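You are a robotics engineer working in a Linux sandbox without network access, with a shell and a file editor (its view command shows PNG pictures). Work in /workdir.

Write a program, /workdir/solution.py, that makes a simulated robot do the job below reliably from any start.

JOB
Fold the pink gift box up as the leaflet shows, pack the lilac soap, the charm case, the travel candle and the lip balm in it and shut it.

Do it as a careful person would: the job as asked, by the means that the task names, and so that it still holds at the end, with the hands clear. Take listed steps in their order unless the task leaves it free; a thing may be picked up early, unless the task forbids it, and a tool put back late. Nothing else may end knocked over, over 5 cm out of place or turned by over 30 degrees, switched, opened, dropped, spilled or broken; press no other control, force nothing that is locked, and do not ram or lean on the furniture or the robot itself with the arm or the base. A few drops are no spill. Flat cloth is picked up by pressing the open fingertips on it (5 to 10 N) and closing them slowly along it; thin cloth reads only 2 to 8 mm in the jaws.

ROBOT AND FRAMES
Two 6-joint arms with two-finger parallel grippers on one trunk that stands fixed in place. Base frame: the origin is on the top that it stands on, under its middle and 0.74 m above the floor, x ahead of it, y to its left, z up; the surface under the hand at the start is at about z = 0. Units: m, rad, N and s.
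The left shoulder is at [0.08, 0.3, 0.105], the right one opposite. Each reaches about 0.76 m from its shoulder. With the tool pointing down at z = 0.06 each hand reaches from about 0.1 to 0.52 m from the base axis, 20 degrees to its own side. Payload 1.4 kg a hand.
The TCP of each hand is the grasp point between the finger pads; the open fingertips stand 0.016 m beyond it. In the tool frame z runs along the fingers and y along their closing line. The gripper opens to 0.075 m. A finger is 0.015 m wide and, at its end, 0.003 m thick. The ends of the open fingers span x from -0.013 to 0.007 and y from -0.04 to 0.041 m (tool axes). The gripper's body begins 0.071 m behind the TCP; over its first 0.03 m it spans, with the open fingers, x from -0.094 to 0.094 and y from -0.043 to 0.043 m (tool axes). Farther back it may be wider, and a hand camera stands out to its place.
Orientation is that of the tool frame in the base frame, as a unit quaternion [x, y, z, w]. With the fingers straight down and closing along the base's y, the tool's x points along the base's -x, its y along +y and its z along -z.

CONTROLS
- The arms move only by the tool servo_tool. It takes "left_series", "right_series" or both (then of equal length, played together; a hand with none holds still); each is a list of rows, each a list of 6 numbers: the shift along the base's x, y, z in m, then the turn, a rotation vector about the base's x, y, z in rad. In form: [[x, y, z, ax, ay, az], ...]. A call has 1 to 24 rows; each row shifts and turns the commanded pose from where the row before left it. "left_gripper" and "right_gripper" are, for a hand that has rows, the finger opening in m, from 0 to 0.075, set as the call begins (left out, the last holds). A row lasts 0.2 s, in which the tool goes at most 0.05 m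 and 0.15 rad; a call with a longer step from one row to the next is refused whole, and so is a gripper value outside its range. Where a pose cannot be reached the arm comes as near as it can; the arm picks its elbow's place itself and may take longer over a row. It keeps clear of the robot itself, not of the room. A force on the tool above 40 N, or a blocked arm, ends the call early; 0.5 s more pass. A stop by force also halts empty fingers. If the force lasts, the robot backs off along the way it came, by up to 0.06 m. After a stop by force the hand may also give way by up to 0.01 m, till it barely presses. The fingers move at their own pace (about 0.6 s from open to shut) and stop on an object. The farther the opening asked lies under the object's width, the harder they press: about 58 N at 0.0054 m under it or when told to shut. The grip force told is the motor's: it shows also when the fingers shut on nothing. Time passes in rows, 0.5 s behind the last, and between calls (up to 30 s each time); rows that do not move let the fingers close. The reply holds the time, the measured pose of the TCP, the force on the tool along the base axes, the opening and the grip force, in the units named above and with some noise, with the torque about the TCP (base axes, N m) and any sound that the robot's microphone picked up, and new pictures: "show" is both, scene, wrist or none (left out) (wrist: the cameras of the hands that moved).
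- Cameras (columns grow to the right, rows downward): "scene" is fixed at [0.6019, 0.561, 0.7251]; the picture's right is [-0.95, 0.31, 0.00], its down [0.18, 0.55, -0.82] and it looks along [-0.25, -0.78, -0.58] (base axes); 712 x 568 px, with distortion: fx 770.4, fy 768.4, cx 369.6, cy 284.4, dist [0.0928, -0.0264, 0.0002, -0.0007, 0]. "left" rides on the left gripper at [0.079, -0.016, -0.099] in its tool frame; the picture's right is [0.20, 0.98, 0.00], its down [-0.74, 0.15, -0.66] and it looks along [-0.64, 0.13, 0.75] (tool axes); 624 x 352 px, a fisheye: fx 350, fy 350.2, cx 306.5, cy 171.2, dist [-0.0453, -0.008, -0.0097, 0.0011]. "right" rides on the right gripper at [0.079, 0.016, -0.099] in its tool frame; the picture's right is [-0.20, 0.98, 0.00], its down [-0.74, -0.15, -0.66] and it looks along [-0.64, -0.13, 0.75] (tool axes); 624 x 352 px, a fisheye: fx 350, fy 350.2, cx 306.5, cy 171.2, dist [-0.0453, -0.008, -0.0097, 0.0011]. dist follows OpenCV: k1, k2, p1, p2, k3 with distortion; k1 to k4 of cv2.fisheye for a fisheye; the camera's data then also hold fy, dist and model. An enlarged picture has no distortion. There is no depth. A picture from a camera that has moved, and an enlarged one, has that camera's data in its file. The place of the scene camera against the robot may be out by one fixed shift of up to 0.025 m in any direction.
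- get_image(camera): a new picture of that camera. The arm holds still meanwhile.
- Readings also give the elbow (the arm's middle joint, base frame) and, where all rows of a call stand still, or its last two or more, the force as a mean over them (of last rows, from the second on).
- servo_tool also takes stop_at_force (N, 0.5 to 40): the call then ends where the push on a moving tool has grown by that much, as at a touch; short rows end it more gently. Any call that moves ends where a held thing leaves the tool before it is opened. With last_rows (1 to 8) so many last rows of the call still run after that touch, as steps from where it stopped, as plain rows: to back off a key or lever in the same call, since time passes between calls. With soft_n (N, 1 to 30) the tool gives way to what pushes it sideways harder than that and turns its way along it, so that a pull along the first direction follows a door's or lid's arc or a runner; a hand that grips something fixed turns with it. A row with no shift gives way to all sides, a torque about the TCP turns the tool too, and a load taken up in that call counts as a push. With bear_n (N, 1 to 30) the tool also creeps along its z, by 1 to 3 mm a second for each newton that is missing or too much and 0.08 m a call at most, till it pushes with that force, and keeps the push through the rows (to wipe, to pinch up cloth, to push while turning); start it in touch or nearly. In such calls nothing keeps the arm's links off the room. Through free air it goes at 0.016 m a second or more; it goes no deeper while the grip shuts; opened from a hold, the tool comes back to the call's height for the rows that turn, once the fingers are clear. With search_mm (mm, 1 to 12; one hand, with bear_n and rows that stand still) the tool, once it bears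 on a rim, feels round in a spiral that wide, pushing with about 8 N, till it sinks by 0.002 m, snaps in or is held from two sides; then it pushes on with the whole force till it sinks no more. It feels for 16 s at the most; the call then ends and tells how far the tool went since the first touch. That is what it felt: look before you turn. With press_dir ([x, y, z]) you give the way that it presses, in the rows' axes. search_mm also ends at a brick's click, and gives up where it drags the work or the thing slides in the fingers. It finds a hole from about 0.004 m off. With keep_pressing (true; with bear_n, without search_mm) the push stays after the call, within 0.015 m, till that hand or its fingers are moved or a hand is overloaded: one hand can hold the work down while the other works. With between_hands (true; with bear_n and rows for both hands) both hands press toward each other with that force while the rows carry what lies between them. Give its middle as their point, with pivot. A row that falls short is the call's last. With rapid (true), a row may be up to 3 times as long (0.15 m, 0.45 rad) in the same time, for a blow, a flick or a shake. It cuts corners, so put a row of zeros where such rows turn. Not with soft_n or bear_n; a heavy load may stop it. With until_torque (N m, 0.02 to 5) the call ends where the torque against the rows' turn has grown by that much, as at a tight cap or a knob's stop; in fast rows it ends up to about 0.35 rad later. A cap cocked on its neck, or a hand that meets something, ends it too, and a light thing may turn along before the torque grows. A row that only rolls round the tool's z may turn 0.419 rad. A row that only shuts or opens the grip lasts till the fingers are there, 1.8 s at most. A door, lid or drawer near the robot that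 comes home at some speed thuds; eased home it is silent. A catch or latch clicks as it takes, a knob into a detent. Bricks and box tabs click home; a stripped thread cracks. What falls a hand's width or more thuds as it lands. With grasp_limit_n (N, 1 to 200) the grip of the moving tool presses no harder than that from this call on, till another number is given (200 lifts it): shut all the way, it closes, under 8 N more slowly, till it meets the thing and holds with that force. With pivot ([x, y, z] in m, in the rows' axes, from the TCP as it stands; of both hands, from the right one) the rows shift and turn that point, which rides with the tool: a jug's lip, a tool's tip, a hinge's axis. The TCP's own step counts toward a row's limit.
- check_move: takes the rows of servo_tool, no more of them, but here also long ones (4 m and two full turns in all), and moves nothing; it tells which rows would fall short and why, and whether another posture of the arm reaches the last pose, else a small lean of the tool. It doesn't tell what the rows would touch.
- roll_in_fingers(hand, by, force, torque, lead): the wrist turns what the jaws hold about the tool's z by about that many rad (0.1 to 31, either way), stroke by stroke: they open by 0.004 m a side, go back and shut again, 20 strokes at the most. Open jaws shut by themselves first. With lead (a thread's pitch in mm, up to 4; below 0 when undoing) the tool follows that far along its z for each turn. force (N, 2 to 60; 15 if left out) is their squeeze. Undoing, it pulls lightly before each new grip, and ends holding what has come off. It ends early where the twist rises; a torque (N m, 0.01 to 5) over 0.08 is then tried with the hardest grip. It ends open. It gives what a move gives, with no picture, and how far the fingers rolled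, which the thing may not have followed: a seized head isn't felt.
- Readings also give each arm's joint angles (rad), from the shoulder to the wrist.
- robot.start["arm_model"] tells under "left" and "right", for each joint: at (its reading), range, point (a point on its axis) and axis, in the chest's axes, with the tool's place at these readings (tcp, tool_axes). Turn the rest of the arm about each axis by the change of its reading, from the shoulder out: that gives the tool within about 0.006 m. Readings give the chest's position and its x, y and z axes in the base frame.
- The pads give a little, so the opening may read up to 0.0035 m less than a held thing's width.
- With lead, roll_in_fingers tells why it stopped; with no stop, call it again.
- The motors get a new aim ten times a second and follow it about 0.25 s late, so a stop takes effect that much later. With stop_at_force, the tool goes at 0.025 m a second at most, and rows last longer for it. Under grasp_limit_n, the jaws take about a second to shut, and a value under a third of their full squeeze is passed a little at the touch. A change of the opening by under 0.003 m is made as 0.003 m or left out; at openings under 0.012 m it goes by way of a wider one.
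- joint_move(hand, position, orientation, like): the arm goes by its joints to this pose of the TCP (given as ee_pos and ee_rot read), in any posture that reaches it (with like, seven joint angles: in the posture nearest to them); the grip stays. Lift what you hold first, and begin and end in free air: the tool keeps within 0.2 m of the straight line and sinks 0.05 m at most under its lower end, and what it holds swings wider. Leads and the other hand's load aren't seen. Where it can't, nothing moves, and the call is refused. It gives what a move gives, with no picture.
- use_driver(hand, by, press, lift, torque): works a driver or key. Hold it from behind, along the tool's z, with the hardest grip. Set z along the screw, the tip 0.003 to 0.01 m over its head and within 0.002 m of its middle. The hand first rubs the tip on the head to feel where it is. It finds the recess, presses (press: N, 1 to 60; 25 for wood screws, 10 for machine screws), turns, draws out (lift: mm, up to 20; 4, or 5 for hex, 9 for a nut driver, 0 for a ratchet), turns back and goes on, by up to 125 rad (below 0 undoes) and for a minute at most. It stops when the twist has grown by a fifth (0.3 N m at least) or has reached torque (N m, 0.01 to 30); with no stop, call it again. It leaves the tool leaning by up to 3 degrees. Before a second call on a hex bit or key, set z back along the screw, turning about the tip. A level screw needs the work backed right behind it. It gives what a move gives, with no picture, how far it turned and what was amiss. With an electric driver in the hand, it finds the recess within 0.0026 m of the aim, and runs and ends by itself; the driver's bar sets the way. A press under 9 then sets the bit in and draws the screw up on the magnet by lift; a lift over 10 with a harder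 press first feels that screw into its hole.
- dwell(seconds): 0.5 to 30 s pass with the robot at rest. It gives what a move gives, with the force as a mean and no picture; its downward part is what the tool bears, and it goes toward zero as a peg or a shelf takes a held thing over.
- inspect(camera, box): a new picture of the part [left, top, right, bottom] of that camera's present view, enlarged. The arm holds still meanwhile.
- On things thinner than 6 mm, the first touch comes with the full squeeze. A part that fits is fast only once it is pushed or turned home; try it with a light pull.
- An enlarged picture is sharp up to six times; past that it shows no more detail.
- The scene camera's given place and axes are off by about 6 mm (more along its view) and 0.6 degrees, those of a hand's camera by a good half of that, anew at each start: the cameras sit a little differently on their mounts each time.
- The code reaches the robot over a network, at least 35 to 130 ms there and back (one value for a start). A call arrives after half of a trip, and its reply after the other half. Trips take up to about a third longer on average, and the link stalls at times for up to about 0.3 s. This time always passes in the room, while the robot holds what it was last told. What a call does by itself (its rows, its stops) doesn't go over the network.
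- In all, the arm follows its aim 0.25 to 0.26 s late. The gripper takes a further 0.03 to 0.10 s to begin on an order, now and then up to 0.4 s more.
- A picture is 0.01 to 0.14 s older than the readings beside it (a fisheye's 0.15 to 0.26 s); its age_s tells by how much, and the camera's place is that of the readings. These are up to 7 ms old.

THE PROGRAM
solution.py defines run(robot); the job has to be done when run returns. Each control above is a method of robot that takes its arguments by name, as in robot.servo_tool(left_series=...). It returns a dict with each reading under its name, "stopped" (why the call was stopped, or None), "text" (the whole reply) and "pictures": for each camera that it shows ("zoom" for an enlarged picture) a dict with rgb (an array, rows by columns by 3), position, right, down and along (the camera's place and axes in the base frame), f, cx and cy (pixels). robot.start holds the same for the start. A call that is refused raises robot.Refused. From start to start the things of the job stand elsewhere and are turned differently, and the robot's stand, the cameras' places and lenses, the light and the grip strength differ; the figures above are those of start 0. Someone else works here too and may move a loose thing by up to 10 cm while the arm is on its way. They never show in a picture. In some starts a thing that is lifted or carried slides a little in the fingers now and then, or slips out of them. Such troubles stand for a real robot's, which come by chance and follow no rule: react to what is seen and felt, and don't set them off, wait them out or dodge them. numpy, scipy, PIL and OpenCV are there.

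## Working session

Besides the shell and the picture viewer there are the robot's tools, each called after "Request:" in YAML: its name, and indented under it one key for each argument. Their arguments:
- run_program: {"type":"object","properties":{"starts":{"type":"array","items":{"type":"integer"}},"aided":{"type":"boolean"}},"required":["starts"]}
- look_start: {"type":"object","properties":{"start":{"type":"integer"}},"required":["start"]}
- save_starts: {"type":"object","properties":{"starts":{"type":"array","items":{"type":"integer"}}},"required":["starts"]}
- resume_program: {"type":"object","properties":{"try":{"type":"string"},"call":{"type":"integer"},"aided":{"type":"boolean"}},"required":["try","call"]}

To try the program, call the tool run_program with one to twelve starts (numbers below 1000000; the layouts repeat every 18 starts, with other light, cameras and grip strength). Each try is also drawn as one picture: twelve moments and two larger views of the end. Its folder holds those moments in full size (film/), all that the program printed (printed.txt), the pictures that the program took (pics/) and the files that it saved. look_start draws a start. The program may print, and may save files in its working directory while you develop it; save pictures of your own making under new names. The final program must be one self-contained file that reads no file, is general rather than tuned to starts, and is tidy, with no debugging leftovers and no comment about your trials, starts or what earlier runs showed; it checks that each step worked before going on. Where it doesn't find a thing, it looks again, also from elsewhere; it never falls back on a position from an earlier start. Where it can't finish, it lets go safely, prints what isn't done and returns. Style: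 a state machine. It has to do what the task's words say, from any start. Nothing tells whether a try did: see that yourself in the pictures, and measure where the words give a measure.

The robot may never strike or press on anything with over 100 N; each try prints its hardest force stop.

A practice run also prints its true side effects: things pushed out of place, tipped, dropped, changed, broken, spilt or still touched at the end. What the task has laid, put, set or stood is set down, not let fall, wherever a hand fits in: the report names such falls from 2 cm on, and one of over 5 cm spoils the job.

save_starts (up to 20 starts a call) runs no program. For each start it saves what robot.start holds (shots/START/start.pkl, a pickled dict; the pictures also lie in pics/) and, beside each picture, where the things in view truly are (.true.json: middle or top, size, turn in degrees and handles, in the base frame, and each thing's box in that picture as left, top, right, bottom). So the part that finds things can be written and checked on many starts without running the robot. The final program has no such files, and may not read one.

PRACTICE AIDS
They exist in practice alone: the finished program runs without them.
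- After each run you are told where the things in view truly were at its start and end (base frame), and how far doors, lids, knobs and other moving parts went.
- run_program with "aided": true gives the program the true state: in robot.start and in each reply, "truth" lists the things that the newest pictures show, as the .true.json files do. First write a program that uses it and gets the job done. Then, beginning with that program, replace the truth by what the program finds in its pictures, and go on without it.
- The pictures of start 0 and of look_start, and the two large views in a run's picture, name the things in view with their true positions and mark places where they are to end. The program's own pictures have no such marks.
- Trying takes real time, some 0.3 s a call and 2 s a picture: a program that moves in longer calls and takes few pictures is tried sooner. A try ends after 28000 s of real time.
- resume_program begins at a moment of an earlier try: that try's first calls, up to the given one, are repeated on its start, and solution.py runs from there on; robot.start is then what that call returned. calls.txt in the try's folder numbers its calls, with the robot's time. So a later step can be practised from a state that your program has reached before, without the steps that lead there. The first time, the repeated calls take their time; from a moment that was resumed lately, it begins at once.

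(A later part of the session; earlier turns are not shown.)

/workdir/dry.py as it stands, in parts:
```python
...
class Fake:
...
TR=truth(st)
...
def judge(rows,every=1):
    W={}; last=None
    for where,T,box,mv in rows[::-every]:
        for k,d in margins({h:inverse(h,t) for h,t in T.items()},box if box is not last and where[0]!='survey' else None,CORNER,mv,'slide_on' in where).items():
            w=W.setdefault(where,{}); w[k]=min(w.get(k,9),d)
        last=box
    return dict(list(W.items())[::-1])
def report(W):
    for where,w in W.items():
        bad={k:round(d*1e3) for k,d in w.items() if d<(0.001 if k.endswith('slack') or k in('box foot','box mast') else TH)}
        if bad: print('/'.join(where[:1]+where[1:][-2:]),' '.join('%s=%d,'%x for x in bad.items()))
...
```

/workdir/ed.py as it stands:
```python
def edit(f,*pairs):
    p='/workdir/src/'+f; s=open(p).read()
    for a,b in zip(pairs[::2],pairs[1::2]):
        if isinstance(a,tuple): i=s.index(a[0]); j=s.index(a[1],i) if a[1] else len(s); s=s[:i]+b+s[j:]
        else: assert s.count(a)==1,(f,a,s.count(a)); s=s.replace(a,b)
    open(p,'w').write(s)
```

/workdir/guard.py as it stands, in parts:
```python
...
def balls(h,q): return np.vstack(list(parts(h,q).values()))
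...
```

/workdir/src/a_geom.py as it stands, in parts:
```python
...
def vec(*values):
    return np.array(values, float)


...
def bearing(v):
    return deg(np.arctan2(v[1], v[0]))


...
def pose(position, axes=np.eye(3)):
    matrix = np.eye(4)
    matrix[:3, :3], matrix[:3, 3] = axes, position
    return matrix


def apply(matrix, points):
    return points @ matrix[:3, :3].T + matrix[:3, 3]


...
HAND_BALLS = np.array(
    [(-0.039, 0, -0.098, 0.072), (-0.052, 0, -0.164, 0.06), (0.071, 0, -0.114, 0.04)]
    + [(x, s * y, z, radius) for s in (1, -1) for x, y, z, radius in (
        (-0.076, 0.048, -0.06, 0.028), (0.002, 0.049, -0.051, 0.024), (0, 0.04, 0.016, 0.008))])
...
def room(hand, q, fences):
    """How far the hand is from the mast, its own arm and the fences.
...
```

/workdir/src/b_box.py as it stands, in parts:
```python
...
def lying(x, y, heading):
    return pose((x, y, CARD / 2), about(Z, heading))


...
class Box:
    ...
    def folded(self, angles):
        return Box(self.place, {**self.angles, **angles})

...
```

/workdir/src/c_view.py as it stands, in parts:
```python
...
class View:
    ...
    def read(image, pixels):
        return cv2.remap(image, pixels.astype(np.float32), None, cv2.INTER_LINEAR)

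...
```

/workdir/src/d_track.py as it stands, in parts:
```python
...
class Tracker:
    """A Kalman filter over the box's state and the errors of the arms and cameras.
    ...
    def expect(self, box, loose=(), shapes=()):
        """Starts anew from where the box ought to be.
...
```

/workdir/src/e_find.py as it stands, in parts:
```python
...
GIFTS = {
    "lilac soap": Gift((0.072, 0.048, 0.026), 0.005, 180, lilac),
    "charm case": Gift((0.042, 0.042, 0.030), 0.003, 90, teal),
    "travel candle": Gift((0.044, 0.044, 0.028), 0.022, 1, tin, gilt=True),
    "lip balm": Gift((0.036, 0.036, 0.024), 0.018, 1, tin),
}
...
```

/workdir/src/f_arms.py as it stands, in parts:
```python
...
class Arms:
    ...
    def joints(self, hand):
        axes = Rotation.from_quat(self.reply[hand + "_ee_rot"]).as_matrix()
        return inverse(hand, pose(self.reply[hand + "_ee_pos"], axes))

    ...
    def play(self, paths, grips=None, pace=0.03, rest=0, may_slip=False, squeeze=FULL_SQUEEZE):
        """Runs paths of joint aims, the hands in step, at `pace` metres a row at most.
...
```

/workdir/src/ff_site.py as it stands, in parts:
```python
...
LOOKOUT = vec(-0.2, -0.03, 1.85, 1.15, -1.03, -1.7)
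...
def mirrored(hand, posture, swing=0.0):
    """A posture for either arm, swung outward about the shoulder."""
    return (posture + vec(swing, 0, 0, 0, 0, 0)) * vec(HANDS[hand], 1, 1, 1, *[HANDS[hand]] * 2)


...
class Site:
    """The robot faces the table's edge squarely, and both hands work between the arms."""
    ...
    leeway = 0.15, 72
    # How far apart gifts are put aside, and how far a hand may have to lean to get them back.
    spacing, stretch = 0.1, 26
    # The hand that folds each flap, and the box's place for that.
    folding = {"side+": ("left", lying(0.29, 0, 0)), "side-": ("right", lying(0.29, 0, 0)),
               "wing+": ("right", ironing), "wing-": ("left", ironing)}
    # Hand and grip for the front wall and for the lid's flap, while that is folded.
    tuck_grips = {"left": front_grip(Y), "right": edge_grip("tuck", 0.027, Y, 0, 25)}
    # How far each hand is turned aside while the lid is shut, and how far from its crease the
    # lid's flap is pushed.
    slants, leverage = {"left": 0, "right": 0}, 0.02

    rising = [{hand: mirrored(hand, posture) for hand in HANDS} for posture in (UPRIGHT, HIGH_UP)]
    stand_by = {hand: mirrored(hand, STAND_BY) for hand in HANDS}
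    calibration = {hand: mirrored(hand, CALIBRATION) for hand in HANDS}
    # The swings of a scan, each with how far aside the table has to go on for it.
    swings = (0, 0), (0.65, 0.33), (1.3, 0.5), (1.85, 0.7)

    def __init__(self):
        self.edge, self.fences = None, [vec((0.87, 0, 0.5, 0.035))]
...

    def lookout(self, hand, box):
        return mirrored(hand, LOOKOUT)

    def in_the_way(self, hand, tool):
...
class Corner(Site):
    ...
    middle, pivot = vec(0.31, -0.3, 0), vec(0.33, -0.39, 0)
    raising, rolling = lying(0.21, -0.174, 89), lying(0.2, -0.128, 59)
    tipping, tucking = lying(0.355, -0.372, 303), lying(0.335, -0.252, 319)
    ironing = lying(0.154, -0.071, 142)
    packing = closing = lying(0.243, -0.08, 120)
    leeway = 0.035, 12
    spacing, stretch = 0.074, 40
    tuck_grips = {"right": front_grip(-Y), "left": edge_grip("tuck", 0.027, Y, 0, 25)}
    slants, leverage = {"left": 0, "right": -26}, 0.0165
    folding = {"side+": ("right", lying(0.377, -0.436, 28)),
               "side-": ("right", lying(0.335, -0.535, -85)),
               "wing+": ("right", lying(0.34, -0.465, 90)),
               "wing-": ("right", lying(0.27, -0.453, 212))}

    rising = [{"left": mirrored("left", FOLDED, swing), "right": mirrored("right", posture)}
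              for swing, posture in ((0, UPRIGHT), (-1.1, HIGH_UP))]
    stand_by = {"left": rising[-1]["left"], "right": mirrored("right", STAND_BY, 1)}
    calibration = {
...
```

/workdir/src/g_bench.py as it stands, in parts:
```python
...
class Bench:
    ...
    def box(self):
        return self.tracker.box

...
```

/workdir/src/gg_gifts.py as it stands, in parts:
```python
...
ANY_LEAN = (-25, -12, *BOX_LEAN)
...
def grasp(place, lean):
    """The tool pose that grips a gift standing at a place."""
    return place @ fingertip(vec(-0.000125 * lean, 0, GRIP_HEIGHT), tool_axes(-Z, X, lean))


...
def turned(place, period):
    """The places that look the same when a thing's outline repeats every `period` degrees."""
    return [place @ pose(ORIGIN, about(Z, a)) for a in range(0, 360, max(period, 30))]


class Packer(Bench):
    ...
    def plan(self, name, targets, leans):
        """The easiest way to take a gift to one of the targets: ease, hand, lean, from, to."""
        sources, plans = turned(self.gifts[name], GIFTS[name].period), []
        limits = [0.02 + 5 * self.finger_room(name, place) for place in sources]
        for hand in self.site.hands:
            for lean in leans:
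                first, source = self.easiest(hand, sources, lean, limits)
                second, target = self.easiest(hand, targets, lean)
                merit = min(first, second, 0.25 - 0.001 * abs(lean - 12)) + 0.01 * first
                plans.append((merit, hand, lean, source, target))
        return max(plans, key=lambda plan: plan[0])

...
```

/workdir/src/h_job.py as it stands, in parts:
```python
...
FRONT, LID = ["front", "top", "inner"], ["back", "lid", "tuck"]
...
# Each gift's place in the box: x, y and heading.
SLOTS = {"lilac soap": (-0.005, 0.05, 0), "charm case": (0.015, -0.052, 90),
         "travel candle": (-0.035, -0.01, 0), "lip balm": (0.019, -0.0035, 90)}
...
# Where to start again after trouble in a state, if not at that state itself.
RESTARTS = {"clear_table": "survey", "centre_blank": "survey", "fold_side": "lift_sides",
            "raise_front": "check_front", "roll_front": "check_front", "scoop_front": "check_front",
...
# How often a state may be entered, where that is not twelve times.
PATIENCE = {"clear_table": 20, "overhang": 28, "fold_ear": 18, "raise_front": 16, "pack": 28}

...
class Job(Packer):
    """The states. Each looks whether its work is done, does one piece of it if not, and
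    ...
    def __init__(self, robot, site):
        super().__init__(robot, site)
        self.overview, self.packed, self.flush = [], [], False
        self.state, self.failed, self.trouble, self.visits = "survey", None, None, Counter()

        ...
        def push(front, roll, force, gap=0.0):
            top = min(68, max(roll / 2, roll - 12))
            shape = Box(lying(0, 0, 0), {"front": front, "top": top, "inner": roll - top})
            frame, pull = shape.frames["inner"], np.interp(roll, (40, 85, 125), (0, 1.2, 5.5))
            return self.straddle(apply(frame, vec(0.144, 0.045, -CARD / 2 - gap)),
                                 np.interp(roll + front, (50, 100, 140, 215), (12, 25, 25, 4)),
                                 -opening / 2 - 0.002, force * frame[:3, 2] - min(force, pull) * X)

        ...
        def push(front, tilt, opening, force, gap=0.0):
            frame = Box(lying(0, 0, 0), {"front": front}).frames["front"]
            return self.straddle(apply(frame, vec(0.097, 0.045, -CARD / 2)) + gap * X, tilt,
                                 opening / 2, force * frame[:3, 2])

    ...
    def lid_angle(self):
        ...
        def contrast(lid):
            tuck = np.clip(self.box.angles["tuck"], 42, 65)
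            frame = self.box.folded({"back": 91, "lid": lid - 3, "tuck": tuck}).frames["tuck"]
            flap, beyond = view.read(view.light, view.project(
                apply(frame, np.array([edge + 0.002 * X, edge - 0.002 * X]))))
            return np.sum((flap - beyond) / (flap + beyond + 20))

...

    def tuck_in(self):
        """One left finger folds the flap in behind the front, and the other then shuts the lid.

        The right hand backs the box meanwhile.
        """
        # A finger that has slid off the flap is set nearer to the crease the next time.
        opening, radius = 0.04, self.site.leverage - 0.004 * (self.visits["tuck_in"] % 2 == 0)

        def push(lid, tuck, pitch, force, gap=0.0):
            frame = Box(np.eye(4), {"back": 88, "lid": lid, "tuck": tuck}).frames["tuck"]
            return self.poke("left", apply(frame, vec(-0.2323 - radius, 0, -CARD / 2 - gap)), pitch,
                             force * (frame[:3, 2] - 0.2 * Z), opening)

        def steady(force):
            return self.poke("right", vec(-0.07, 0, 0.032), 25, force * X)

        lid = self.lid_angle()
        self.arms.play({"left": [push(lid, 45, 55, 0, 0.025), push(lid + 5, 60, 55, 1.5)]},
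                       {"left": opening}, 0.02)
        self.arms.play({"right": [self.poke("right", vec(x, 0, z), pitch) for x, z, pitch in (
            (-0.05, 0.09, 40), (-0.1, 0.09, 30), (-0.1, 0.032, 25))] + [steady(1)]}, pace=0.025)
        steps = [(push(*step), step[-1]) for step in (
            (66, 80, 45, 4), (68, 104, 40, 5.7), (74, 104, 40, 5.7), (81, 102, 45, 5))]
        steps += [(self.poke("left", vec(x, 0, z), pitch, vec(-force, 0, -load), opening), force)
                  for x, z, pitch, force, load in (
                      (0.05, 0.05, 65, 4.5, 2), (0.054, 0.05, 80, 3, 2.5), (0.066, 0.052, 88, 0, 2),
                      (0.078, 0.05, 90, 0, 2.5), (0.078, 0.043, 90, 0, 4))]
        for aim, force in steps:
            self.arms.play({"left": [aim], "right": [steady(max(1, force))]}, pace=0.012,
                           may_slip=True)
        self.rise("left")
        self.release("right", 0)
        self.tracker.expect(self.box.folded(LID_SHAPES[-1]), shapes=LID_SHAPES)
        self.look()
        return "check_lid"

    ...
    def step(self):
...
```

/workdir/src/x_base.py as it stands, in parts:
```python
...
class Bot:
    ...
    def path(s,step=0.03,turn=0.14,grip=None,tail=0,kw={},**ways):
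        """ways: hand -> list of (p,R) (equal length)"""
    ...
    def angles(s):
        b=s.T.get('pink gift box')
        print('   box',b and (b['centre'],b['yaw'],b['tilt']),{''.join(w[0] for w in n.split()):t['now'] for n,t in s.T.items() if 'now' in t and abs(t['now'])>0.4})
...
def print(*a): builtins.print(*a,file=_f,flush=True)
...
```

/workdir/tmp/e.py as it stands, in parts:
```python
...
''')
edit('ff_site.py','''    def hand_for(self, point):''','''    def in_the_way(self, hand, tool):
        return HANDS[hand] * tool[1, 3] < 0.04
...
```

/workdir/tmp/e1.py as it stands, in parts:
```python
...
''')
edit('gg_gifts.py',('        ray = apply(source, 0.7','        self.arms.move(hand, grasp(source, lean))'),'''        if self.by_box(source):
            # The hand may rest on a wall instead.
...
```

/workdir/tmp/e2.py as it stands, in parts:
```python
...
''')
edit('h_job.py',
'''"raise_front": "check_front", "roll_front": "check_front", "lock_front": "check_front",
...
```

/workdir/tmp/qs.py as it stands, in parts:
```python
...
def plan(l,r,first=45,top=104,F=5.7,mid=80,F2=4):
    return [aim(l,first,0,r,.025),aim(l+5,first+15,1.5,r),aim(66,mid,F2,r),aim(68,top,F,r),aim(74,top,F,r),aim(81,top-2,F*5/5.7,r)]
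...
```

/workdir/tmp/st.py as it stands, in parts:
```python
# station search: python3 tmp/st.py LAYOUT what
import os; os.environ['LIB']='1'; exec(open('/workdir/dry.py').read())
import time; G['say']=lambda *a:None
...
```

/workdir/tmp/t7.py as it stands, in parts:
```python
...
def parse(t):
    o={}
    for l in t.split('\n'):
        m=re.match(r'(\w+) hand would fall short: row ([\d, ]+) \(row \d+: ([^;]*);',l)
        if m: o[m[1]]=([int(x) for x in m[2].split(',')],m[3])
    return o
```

View /workdir/tmp/a.png

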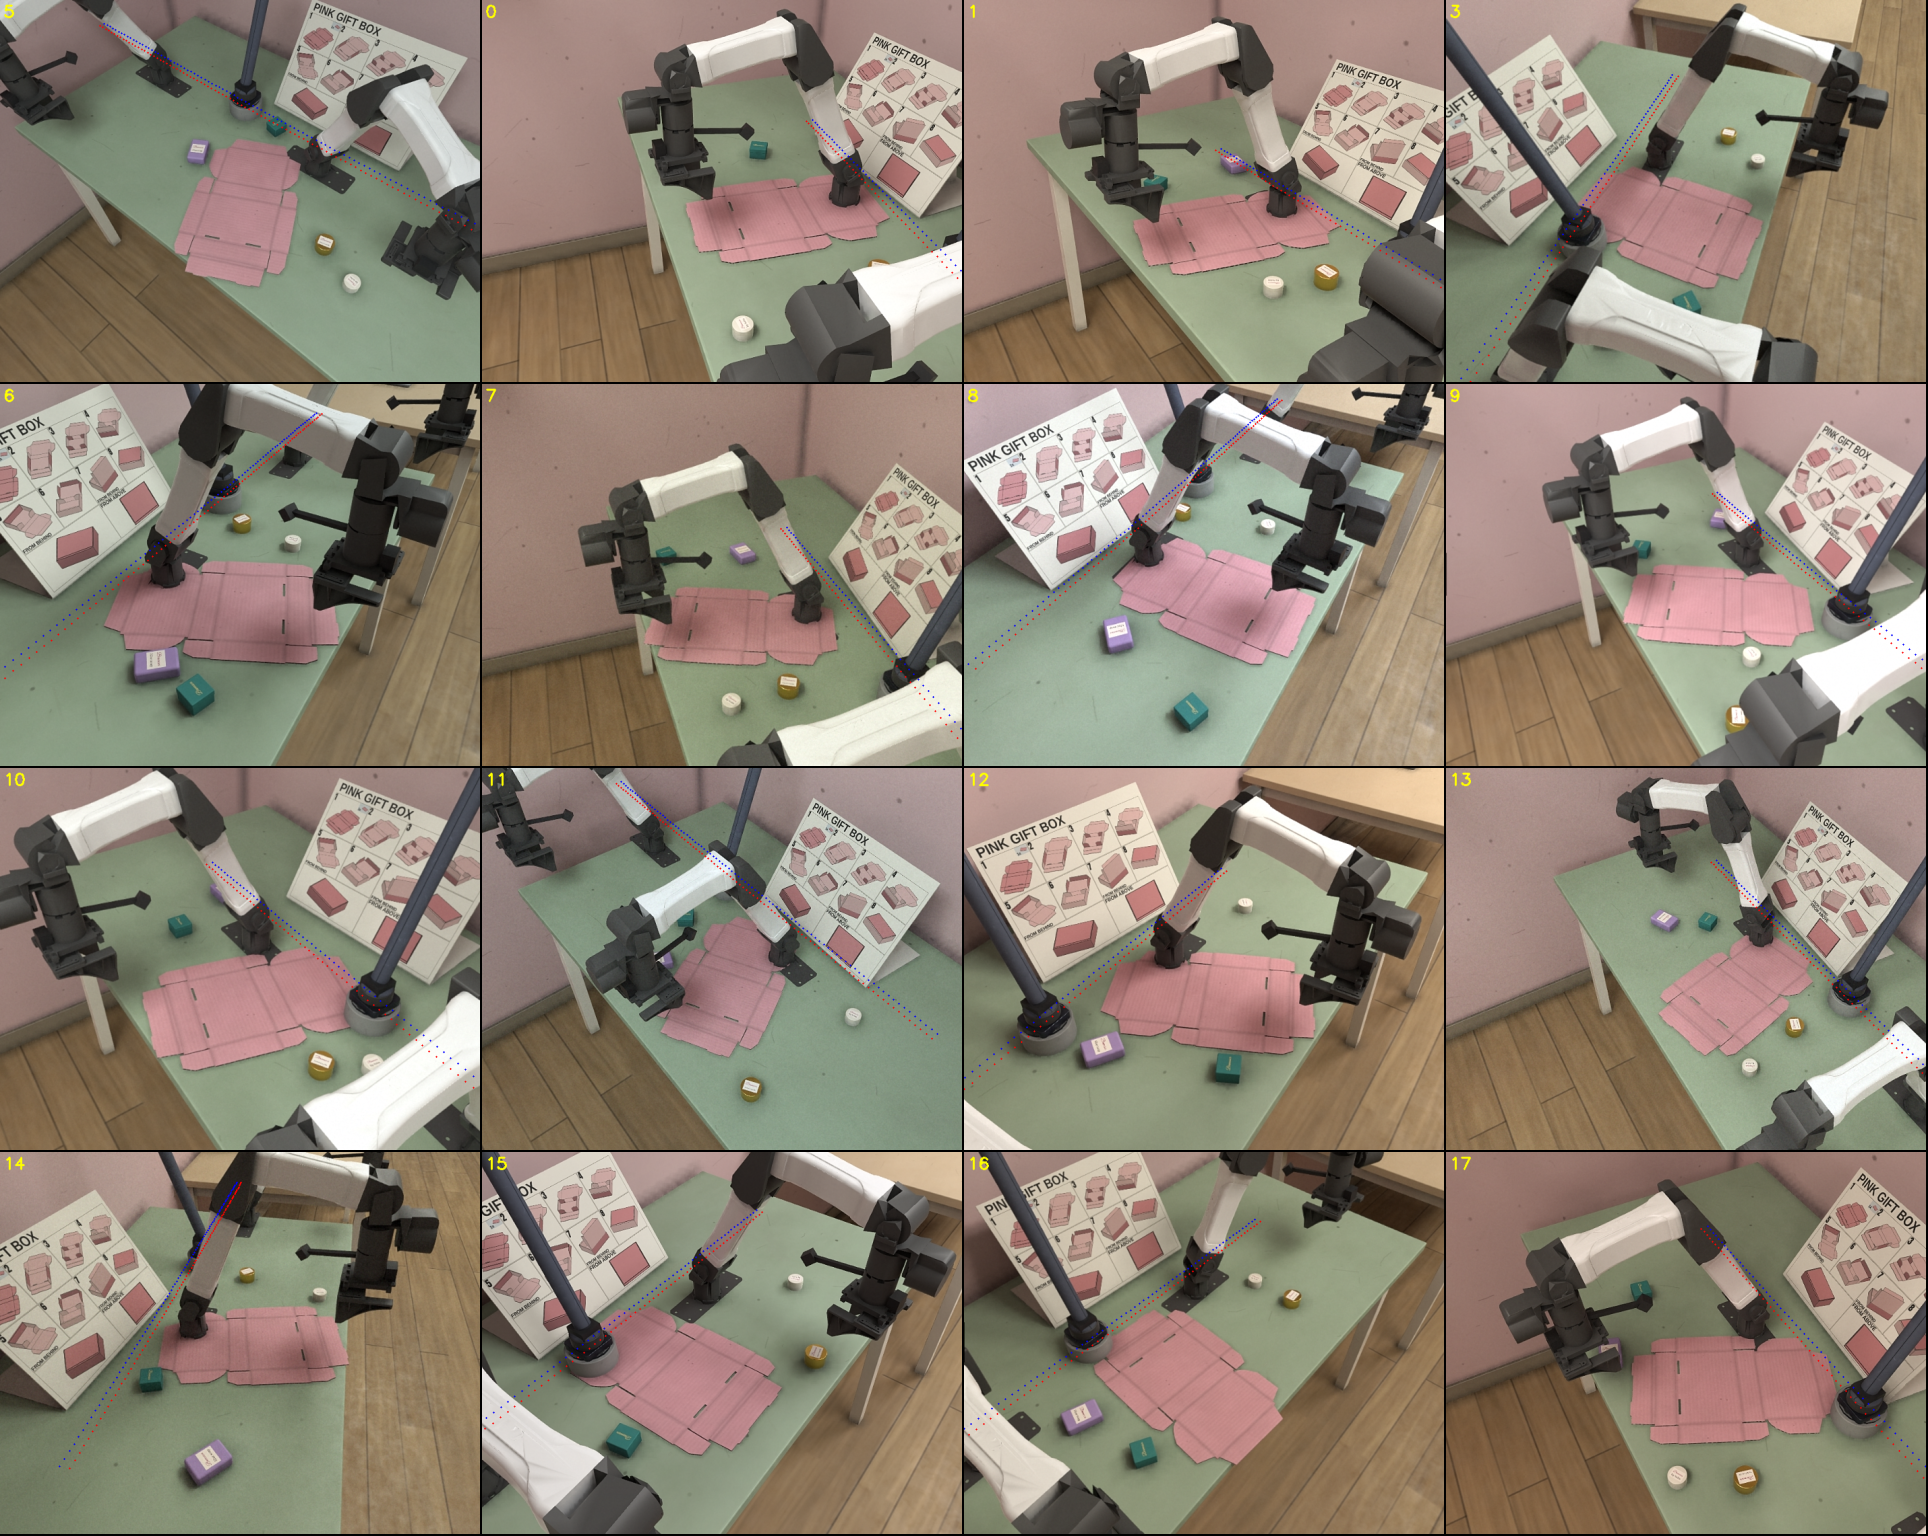

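```bash
cd /workdir; python3 - <<'EOF'
from ed import edit
edit('ff_site.py','''    def lookout(self, hand, box):
        return mirrored(hand, LOOKOUT)
''','''    def admit(self, point):
        """Sets the fence before the leaflet; a gift at the fence shows that it is farther back."""
        self.fences[0][0, 3] = np.clip(0.03 - point[0], 0.035, 0.06)

    def lookout(self, hand, box):
        return mirrored(hand, LOOKOUT)
''')
edit('ff_site.py','''    def lookout(self, hand, box):
        offset = box''','''    def admit(self, point):
        """The fence stays, since the leaflet's place has been measured."""

    def lookout(self, hand, box):
        offset = box''')
edit('gg_gifts.py','''        sources, plans = turned(self.gifts[name], GIFTS[name].period), []
''','''        self.site.admit(self.gifts[name][:3, 3])
        sources, plans = turned(self.gifts[name], GIFTS[name].period), []
''')
edit('ff_site.py','''    # How far each hand is turned aside while the lid is shut, and how far from its crease the
    # lid's flap is pushed.
    slants, leverage = {"left": 0, "right": 0}, 0.02
''','''    # How far each hand is turned aside while the lid is shut, how far from its crease the
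    # lid's flap is pushed, and how high the back wall is backed.
    slants, leverage, backing = {"left": 0, "right": 0}, 0.02, 0.03
''')
edit('ff_site.py','''    slants, leverage = {"left": 0, "right": -26}, 0.0165
''','''    slants, leverage, backing = {"left": 0, "right": -26}, 0.0165, 0.032
''')
edit('h_job.py','''        # A finger that has slid off the flap is set nearer to the crease the next time.
        opening, radius = 0.04, self.site.leverage - 0.004 * (self.visits["tuck_in"] % 2 == 0)
''','''        rest, ease = self.tuck_setting()
        opening, radius, share = 0.04, self.site.leverage - 0.004 * min(1, ease), 1 - 0.19 * ease
''')
edit('h_job.py','''    def tuck_in(self):
''','''    def tuck_setting(self):
        """The angle at which the flap rests, and how much more gently than at first it is pushed.

        A flap that the finger has slid off is overbent, and so gives way sooner. One that has
        missed the inside of the box needs a firmer push.
        """
        rest = self.box.angles["tuck"]
        if self.tucks and rest > 51:
            return min(rest, 80), (0.6, 1.2, 1.9)[self.tucks % 3] + max(0, rest - 64) / 16
        return 45, -0.5 * min(self.tucks, 2)

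    def tuck_in(self):
''')
edit('h_job.py','''vec(-0.07, 0, 0.032), 25, force * X)''','''vec(-0.07, 0, self.site.backing), 25, force * X)''')
edit('h_job.py','''        self.arms.play({"left": [push(lid, 45, 55, 0, 0.025), push(lid + 5, 60, 55, 1.5)]},
''','''        self.tucks += 1
        self.arms.play({"left": [push(lid, rest, 55, 0, 0.025), push(lid + 5, rest + 15, 55, 1.5)]},
''')
edit('h_job.py','''        steps = [(push(*step), step[-1]) for step in (
            (66, 80, 45, 4), (68, 104, 40, 5.7), (74, 104, 40, 5.7), (81, 102, 45, 5))]
''','''        most = 104 - 7 * ease
        steps = [(push(*step, share * force), share * force) for *step, force in (
            (66, max(80, rest + 12), 45, 4), (68, most, 40, 5.7), (74, most, 40, 5.7),
            (81, most - 2, 45, 5))]
''')
edit('h_job.py','''                      (0.05, 0.05, 65, 4.5, 2), (0.054, 0.05, 80, 3, 2.5), (0.066, 0.052, 88, 0, 2),
                      (0.078, 0.05, 90, 0, 2.5), (0.078, 0.043, 90, 0, 4))]
''','''                      (0.05, 0.05, 65, 4.5 * share, 2), (0.054, 0.05, 80, 3 * share, 2.5),
                      (0.066, 0.052, 88, 0, 2), (0.078, 0.05, 90, 0, 2.5),
                      (0.078, 0.043, 90, 0, 4))]
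''')
edit('h_job.py','''self.overview, self.packed, self.flush = [], [], False''','''self.overview, self.packed, self.tucks, self.flush = [], [], 0, False''')
edit('h_job.py','''np.clip(self.box.angles["tuck"], 42, 65)''','''np.clip(self.box.angles["tuck"], 42, 75)''')
edit('h_job.py','''PATIENCE = {"clear_table": 20, "overhang": 28, "fold_ear": 18, "raise_front": 16, "pack": 28}''','''PATIENCE = {"clear_table": 20, "overhang": 28, "fold_ear": 18, "raise_front": 16, "pack": 28,
            "raise_lid": 8}''')
EOF
./mkdev; cat > tmp/d113.py <<'EOF'
import os,sys; os.environ['LIB']='1'; sys.argv=['dry','5']
exec(open('/workdir/dry.py').read())
TR['charm case']['centre'][:2]=[-0.029,0.168]; TR['charm case']['yaw']=163
_cl=G['Job'].check_lid
def cl(s):
    if s.tucks<4: s.tracker.expect(s.box.folded(dict(zip(LID,((50,49,38),(49,41,60),(49,41,77))[s.tucks-1])))); sys.stderr.write('%s\n'%(s.tuck_setting(),))
    return _cl(s)
G['Job'].check_lid=cl
F=Fake(); G['run'](F); W=judge([r for r in ROWS if r[0][0] in('clear_table','tuck_in')]); sys.stdout=sys.__stdout__; report(W)
L=open('out.txt').readlines(); print(''.join(l for l in dict.fromkeys(L) if l[:4] in('!! T','!! C','== E') or 'Error' in l),end='')
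EOF
(OMP_NUM_THREADS=1 python3 tmp/d113.py > tmp/o1 2>&1 & OMP_NUM_THREADS=1 python3 dry.py 4 0 > tmp/o2 2>&1; wait); tail -25 tmp/o1 | cut -c1-220; tail -1 tmp/o2
```

```text
(45, -0.5)
(60, 1.9)
(77, 1.4125)
clear_table/hover/travel l room=-6,
clear_table/pick/lower l room=-29,
clear_table/pick/move l room=-21,
clear_table/pick/grip l room=-21,
clear_table/carry/ferry l room=-1,
== END done 517 t975 (322,240,2) h26 
== END done 581 t1095 (279,-375,2) h-108 
```

```bash
cd /workdir; grep -n "room" guard.py | cut -c1-220; cat > tmp/r113b.py <<'EOF'
import sys; sys.path.insert(0,'/workdir')
from dev import *
class A(Arms):
    def __init__(s,t,f): s.tracker=t; s.fences=f
j=Job.__new__(Job); j.site=Site(); j.tracker=Tracker(); j.arms=A(j.tracker,j.site.fences); j.misses=[]
for x,y,a in ((0.014,0.126,166),(-0.029,0.168,163),(-0.036,0.19,72),(-0.04,0.16,163)):
    j.gifts={'charm case':lying(x,y,a)}
    m,h,lean,src,tg=j.plan('charm case',turned(pose(vec(.22,.55,0)),45),ANY_LEAN)
    tool=grasp(src,lean); q=j.tracker.joints(h,tool); balls=apply(tool,HAND_BALLS[:,:3])
    print((x,y),round(m,3),h,lean,round(bearing(src[:,0])),'own %.3f'%room(h,q,[]),'leaflet foot must be behind x=%.3f'%((balls@vec(.87,0,.5)-HAND_BALLS[:,3]).min()/.87))
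EOF
python3 tmp/r113b.py
```

```text
23:        q=Q[h]; o[h[0]+' slack']=slack(q)/5; o[h[0]+' room']=room(h,q,[] if corner else Site().fences)
(0.014, 0.126) 0.105 left -25 166 own 0.013 leaflet foot must be behind x=-0.003
(-0.029, 0.168) 0.032 left 0 163 own 0.007 leaflet foot must be behind x=-0.063
(-0.036, 0.19) 0.019 left 26 -18 own 0.002 leaflet foot must be behind x=-0.056
(-0.04, 0.16) 0.067 left 26 -17 own 0.013 leaflet foot must be behind x=-0.059
```

```bash
cd /workdir; ./mkfinal; mkdir -p old/v13; cp -r src solution.py old/v13/; python3 -c "
import ast,importlib.util
s=open('solution.py').read(); ast.parse(s); print(len(s.splitlines()), max(map(len,s.splitlines())))
G={}; exec(compile(s,'s','exec'),G); print('run' in G,'Dev' in G)"; grep -n -E "open\(|pickle|truth|print\(" solution.py; diff runs/085_start115/solution.py solution.py
```

```text
2254 lines; longest 100
2253 100
True False
2235:        print(f"Not done: the box is not shut. Stopped at '{state.replace('_', ' ')}' ({reason}). "
942,944c942,944
<     # How far each hand is turned aside while the lid is shut, and how far from its crease the
<     # lid's flap is pushed.
<     slants, leverage = {"left": 0, "right": 0}, 0.02
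---
>     # How far each hand is turned aside while the lid is shut, how far from its crease the
>     # lid's flap is pushed, and how high the back wall is backed.
>     slants, leverage, backing = {"left": 0, "right": 0}, 0.02, 0.03
960a961,964
>     def admit(self, point):
>         """Sets the fence before the leaflet; a gift at the fence shows that it is farther back."""
>         self.fences[0][0, 3] = np.clip(0.03 - point[0], 0.035, 0.06)
> 
1010c1014
<     slants, leverage = {"left": 0, "right": -26}, 0.0165
---
>     slants, leverage, backing = {"left": 0, "right": -26}, 0.0165, 0.032
1040a1045,1047
>     def admit(self, point):
>         """The fence stays, since the leaflet's place has been measured."""
> 
1432a1440
>         self.site.admit(self.gifts[name][:3, 3])
1594c1602,1603
< PATIENCE = {"clear_table": 20, "overhang": 28, "fold_ear": 18, "raise_front": 16, "pack": 28}
---
> PATIENCE = {"clear_table": 20, "overhang": 28, "fold_ear": 18, "raise_front": 16, "pack": 28,
>             "raise_lid": 8}
1608c1617
<         self.overview, self.packed, self.flush = [], [], False
---
>         self.overview, self.packed, self.tucks, self.flush = [], [], 0, False
2090c2099
<             tuck = np.clip(self.box.angles["tuck"], 42, 65)
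---
>             tuck = np.clip(self.box.angles["tuck"], 42, 75)
2101a2111,2121
>     def tuck_setting(self):
>         """The angle at which the flap rests, and how much more gently than at first it is pushed.
> 
>         A flap that the finger has slid off is overbent, and so gives way sooner. One that has
>         missed the inside of the box needs a firmer push.
>         """
>         rest = self.box.angles["tuck"]
>         if self.tucks and rest > 51:
>             return min(rest, 80), (0.6, 1.2, 1.9)[self.tucks % 3] + max(0, rest - 64) / 16
>         return 45, -0.5 * min(self.tucks, 2)
> 
2107,2108c2127,2128
<         # A finger that has slid off the flap is set nearer to the crease the next time.
<         opening, radius = 0.04, self.site.leverage - 0.004 * (self.visits["tuck_in"] % 2 == 0)
---
>         rest, ease = self.tuck_setting()
>         opening, radius, share = 0.04, self.site.leverage - 0.004 * min(1, ease), 1 - 0.19 * ease
2116c2136
<             return self.poke("right", vec(-0.07, 0, 0.032), 25, force * X)
---
>             return self.poke("right", vec(-0.07, 0, self.site.backing), 25, force * X)
2119c2139,2140
<         self.arms.play({"left": [push(lid, 45, 55, 0, 0.025), push(lid + 5, 60, 55, 1.5)]},
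---
>         self.tucks += 1
>         self.arms.play({"left": [push(lid, rest, 55, 0, 0.025), push(lid + 5, rest + 15, 55, 1.5)]},
2123,2124c2144,2147
<         steps = [(push(*step), step[-1]) for step in (
<             (66, 80, 45, 4), (68, 104, 40, 5.7), (74, 104, 40, 5.7), (81, 102, 45, 5))]
---
>         most = 104 - 7 * ease
>         steps = [(push(*step, share * force), share * force) for *step, force in (
>             (66, max(80, rest + 12), 45, 4), (68, most, 40, 5.7), (74, most, 40, 5.7),
>             (81, most - 2, 45, 5))]
2127,2128c2150,2152
<                       (0.05, 0.05, 65, 4.5, 2), (0.054, 0.05, 80, 3, 2.5), (0.066, 0.052, 88, 0, 2),
<                       (0.078, 0.05, 90, 0, 2.5), (0.078, 0.043, 90, 0, 4))]
---
>                       (0.05, 0.05, 65, 4.5 * share, 2), (0.054, 0.05, 80, 3 * share, 2.5),
>                       (0.066, 0.052, 88, 0, 2), (0.078, 0.05, 90, 0, 2.5),
>                       (0.078, 0.043, 90, 0, 4))]
```

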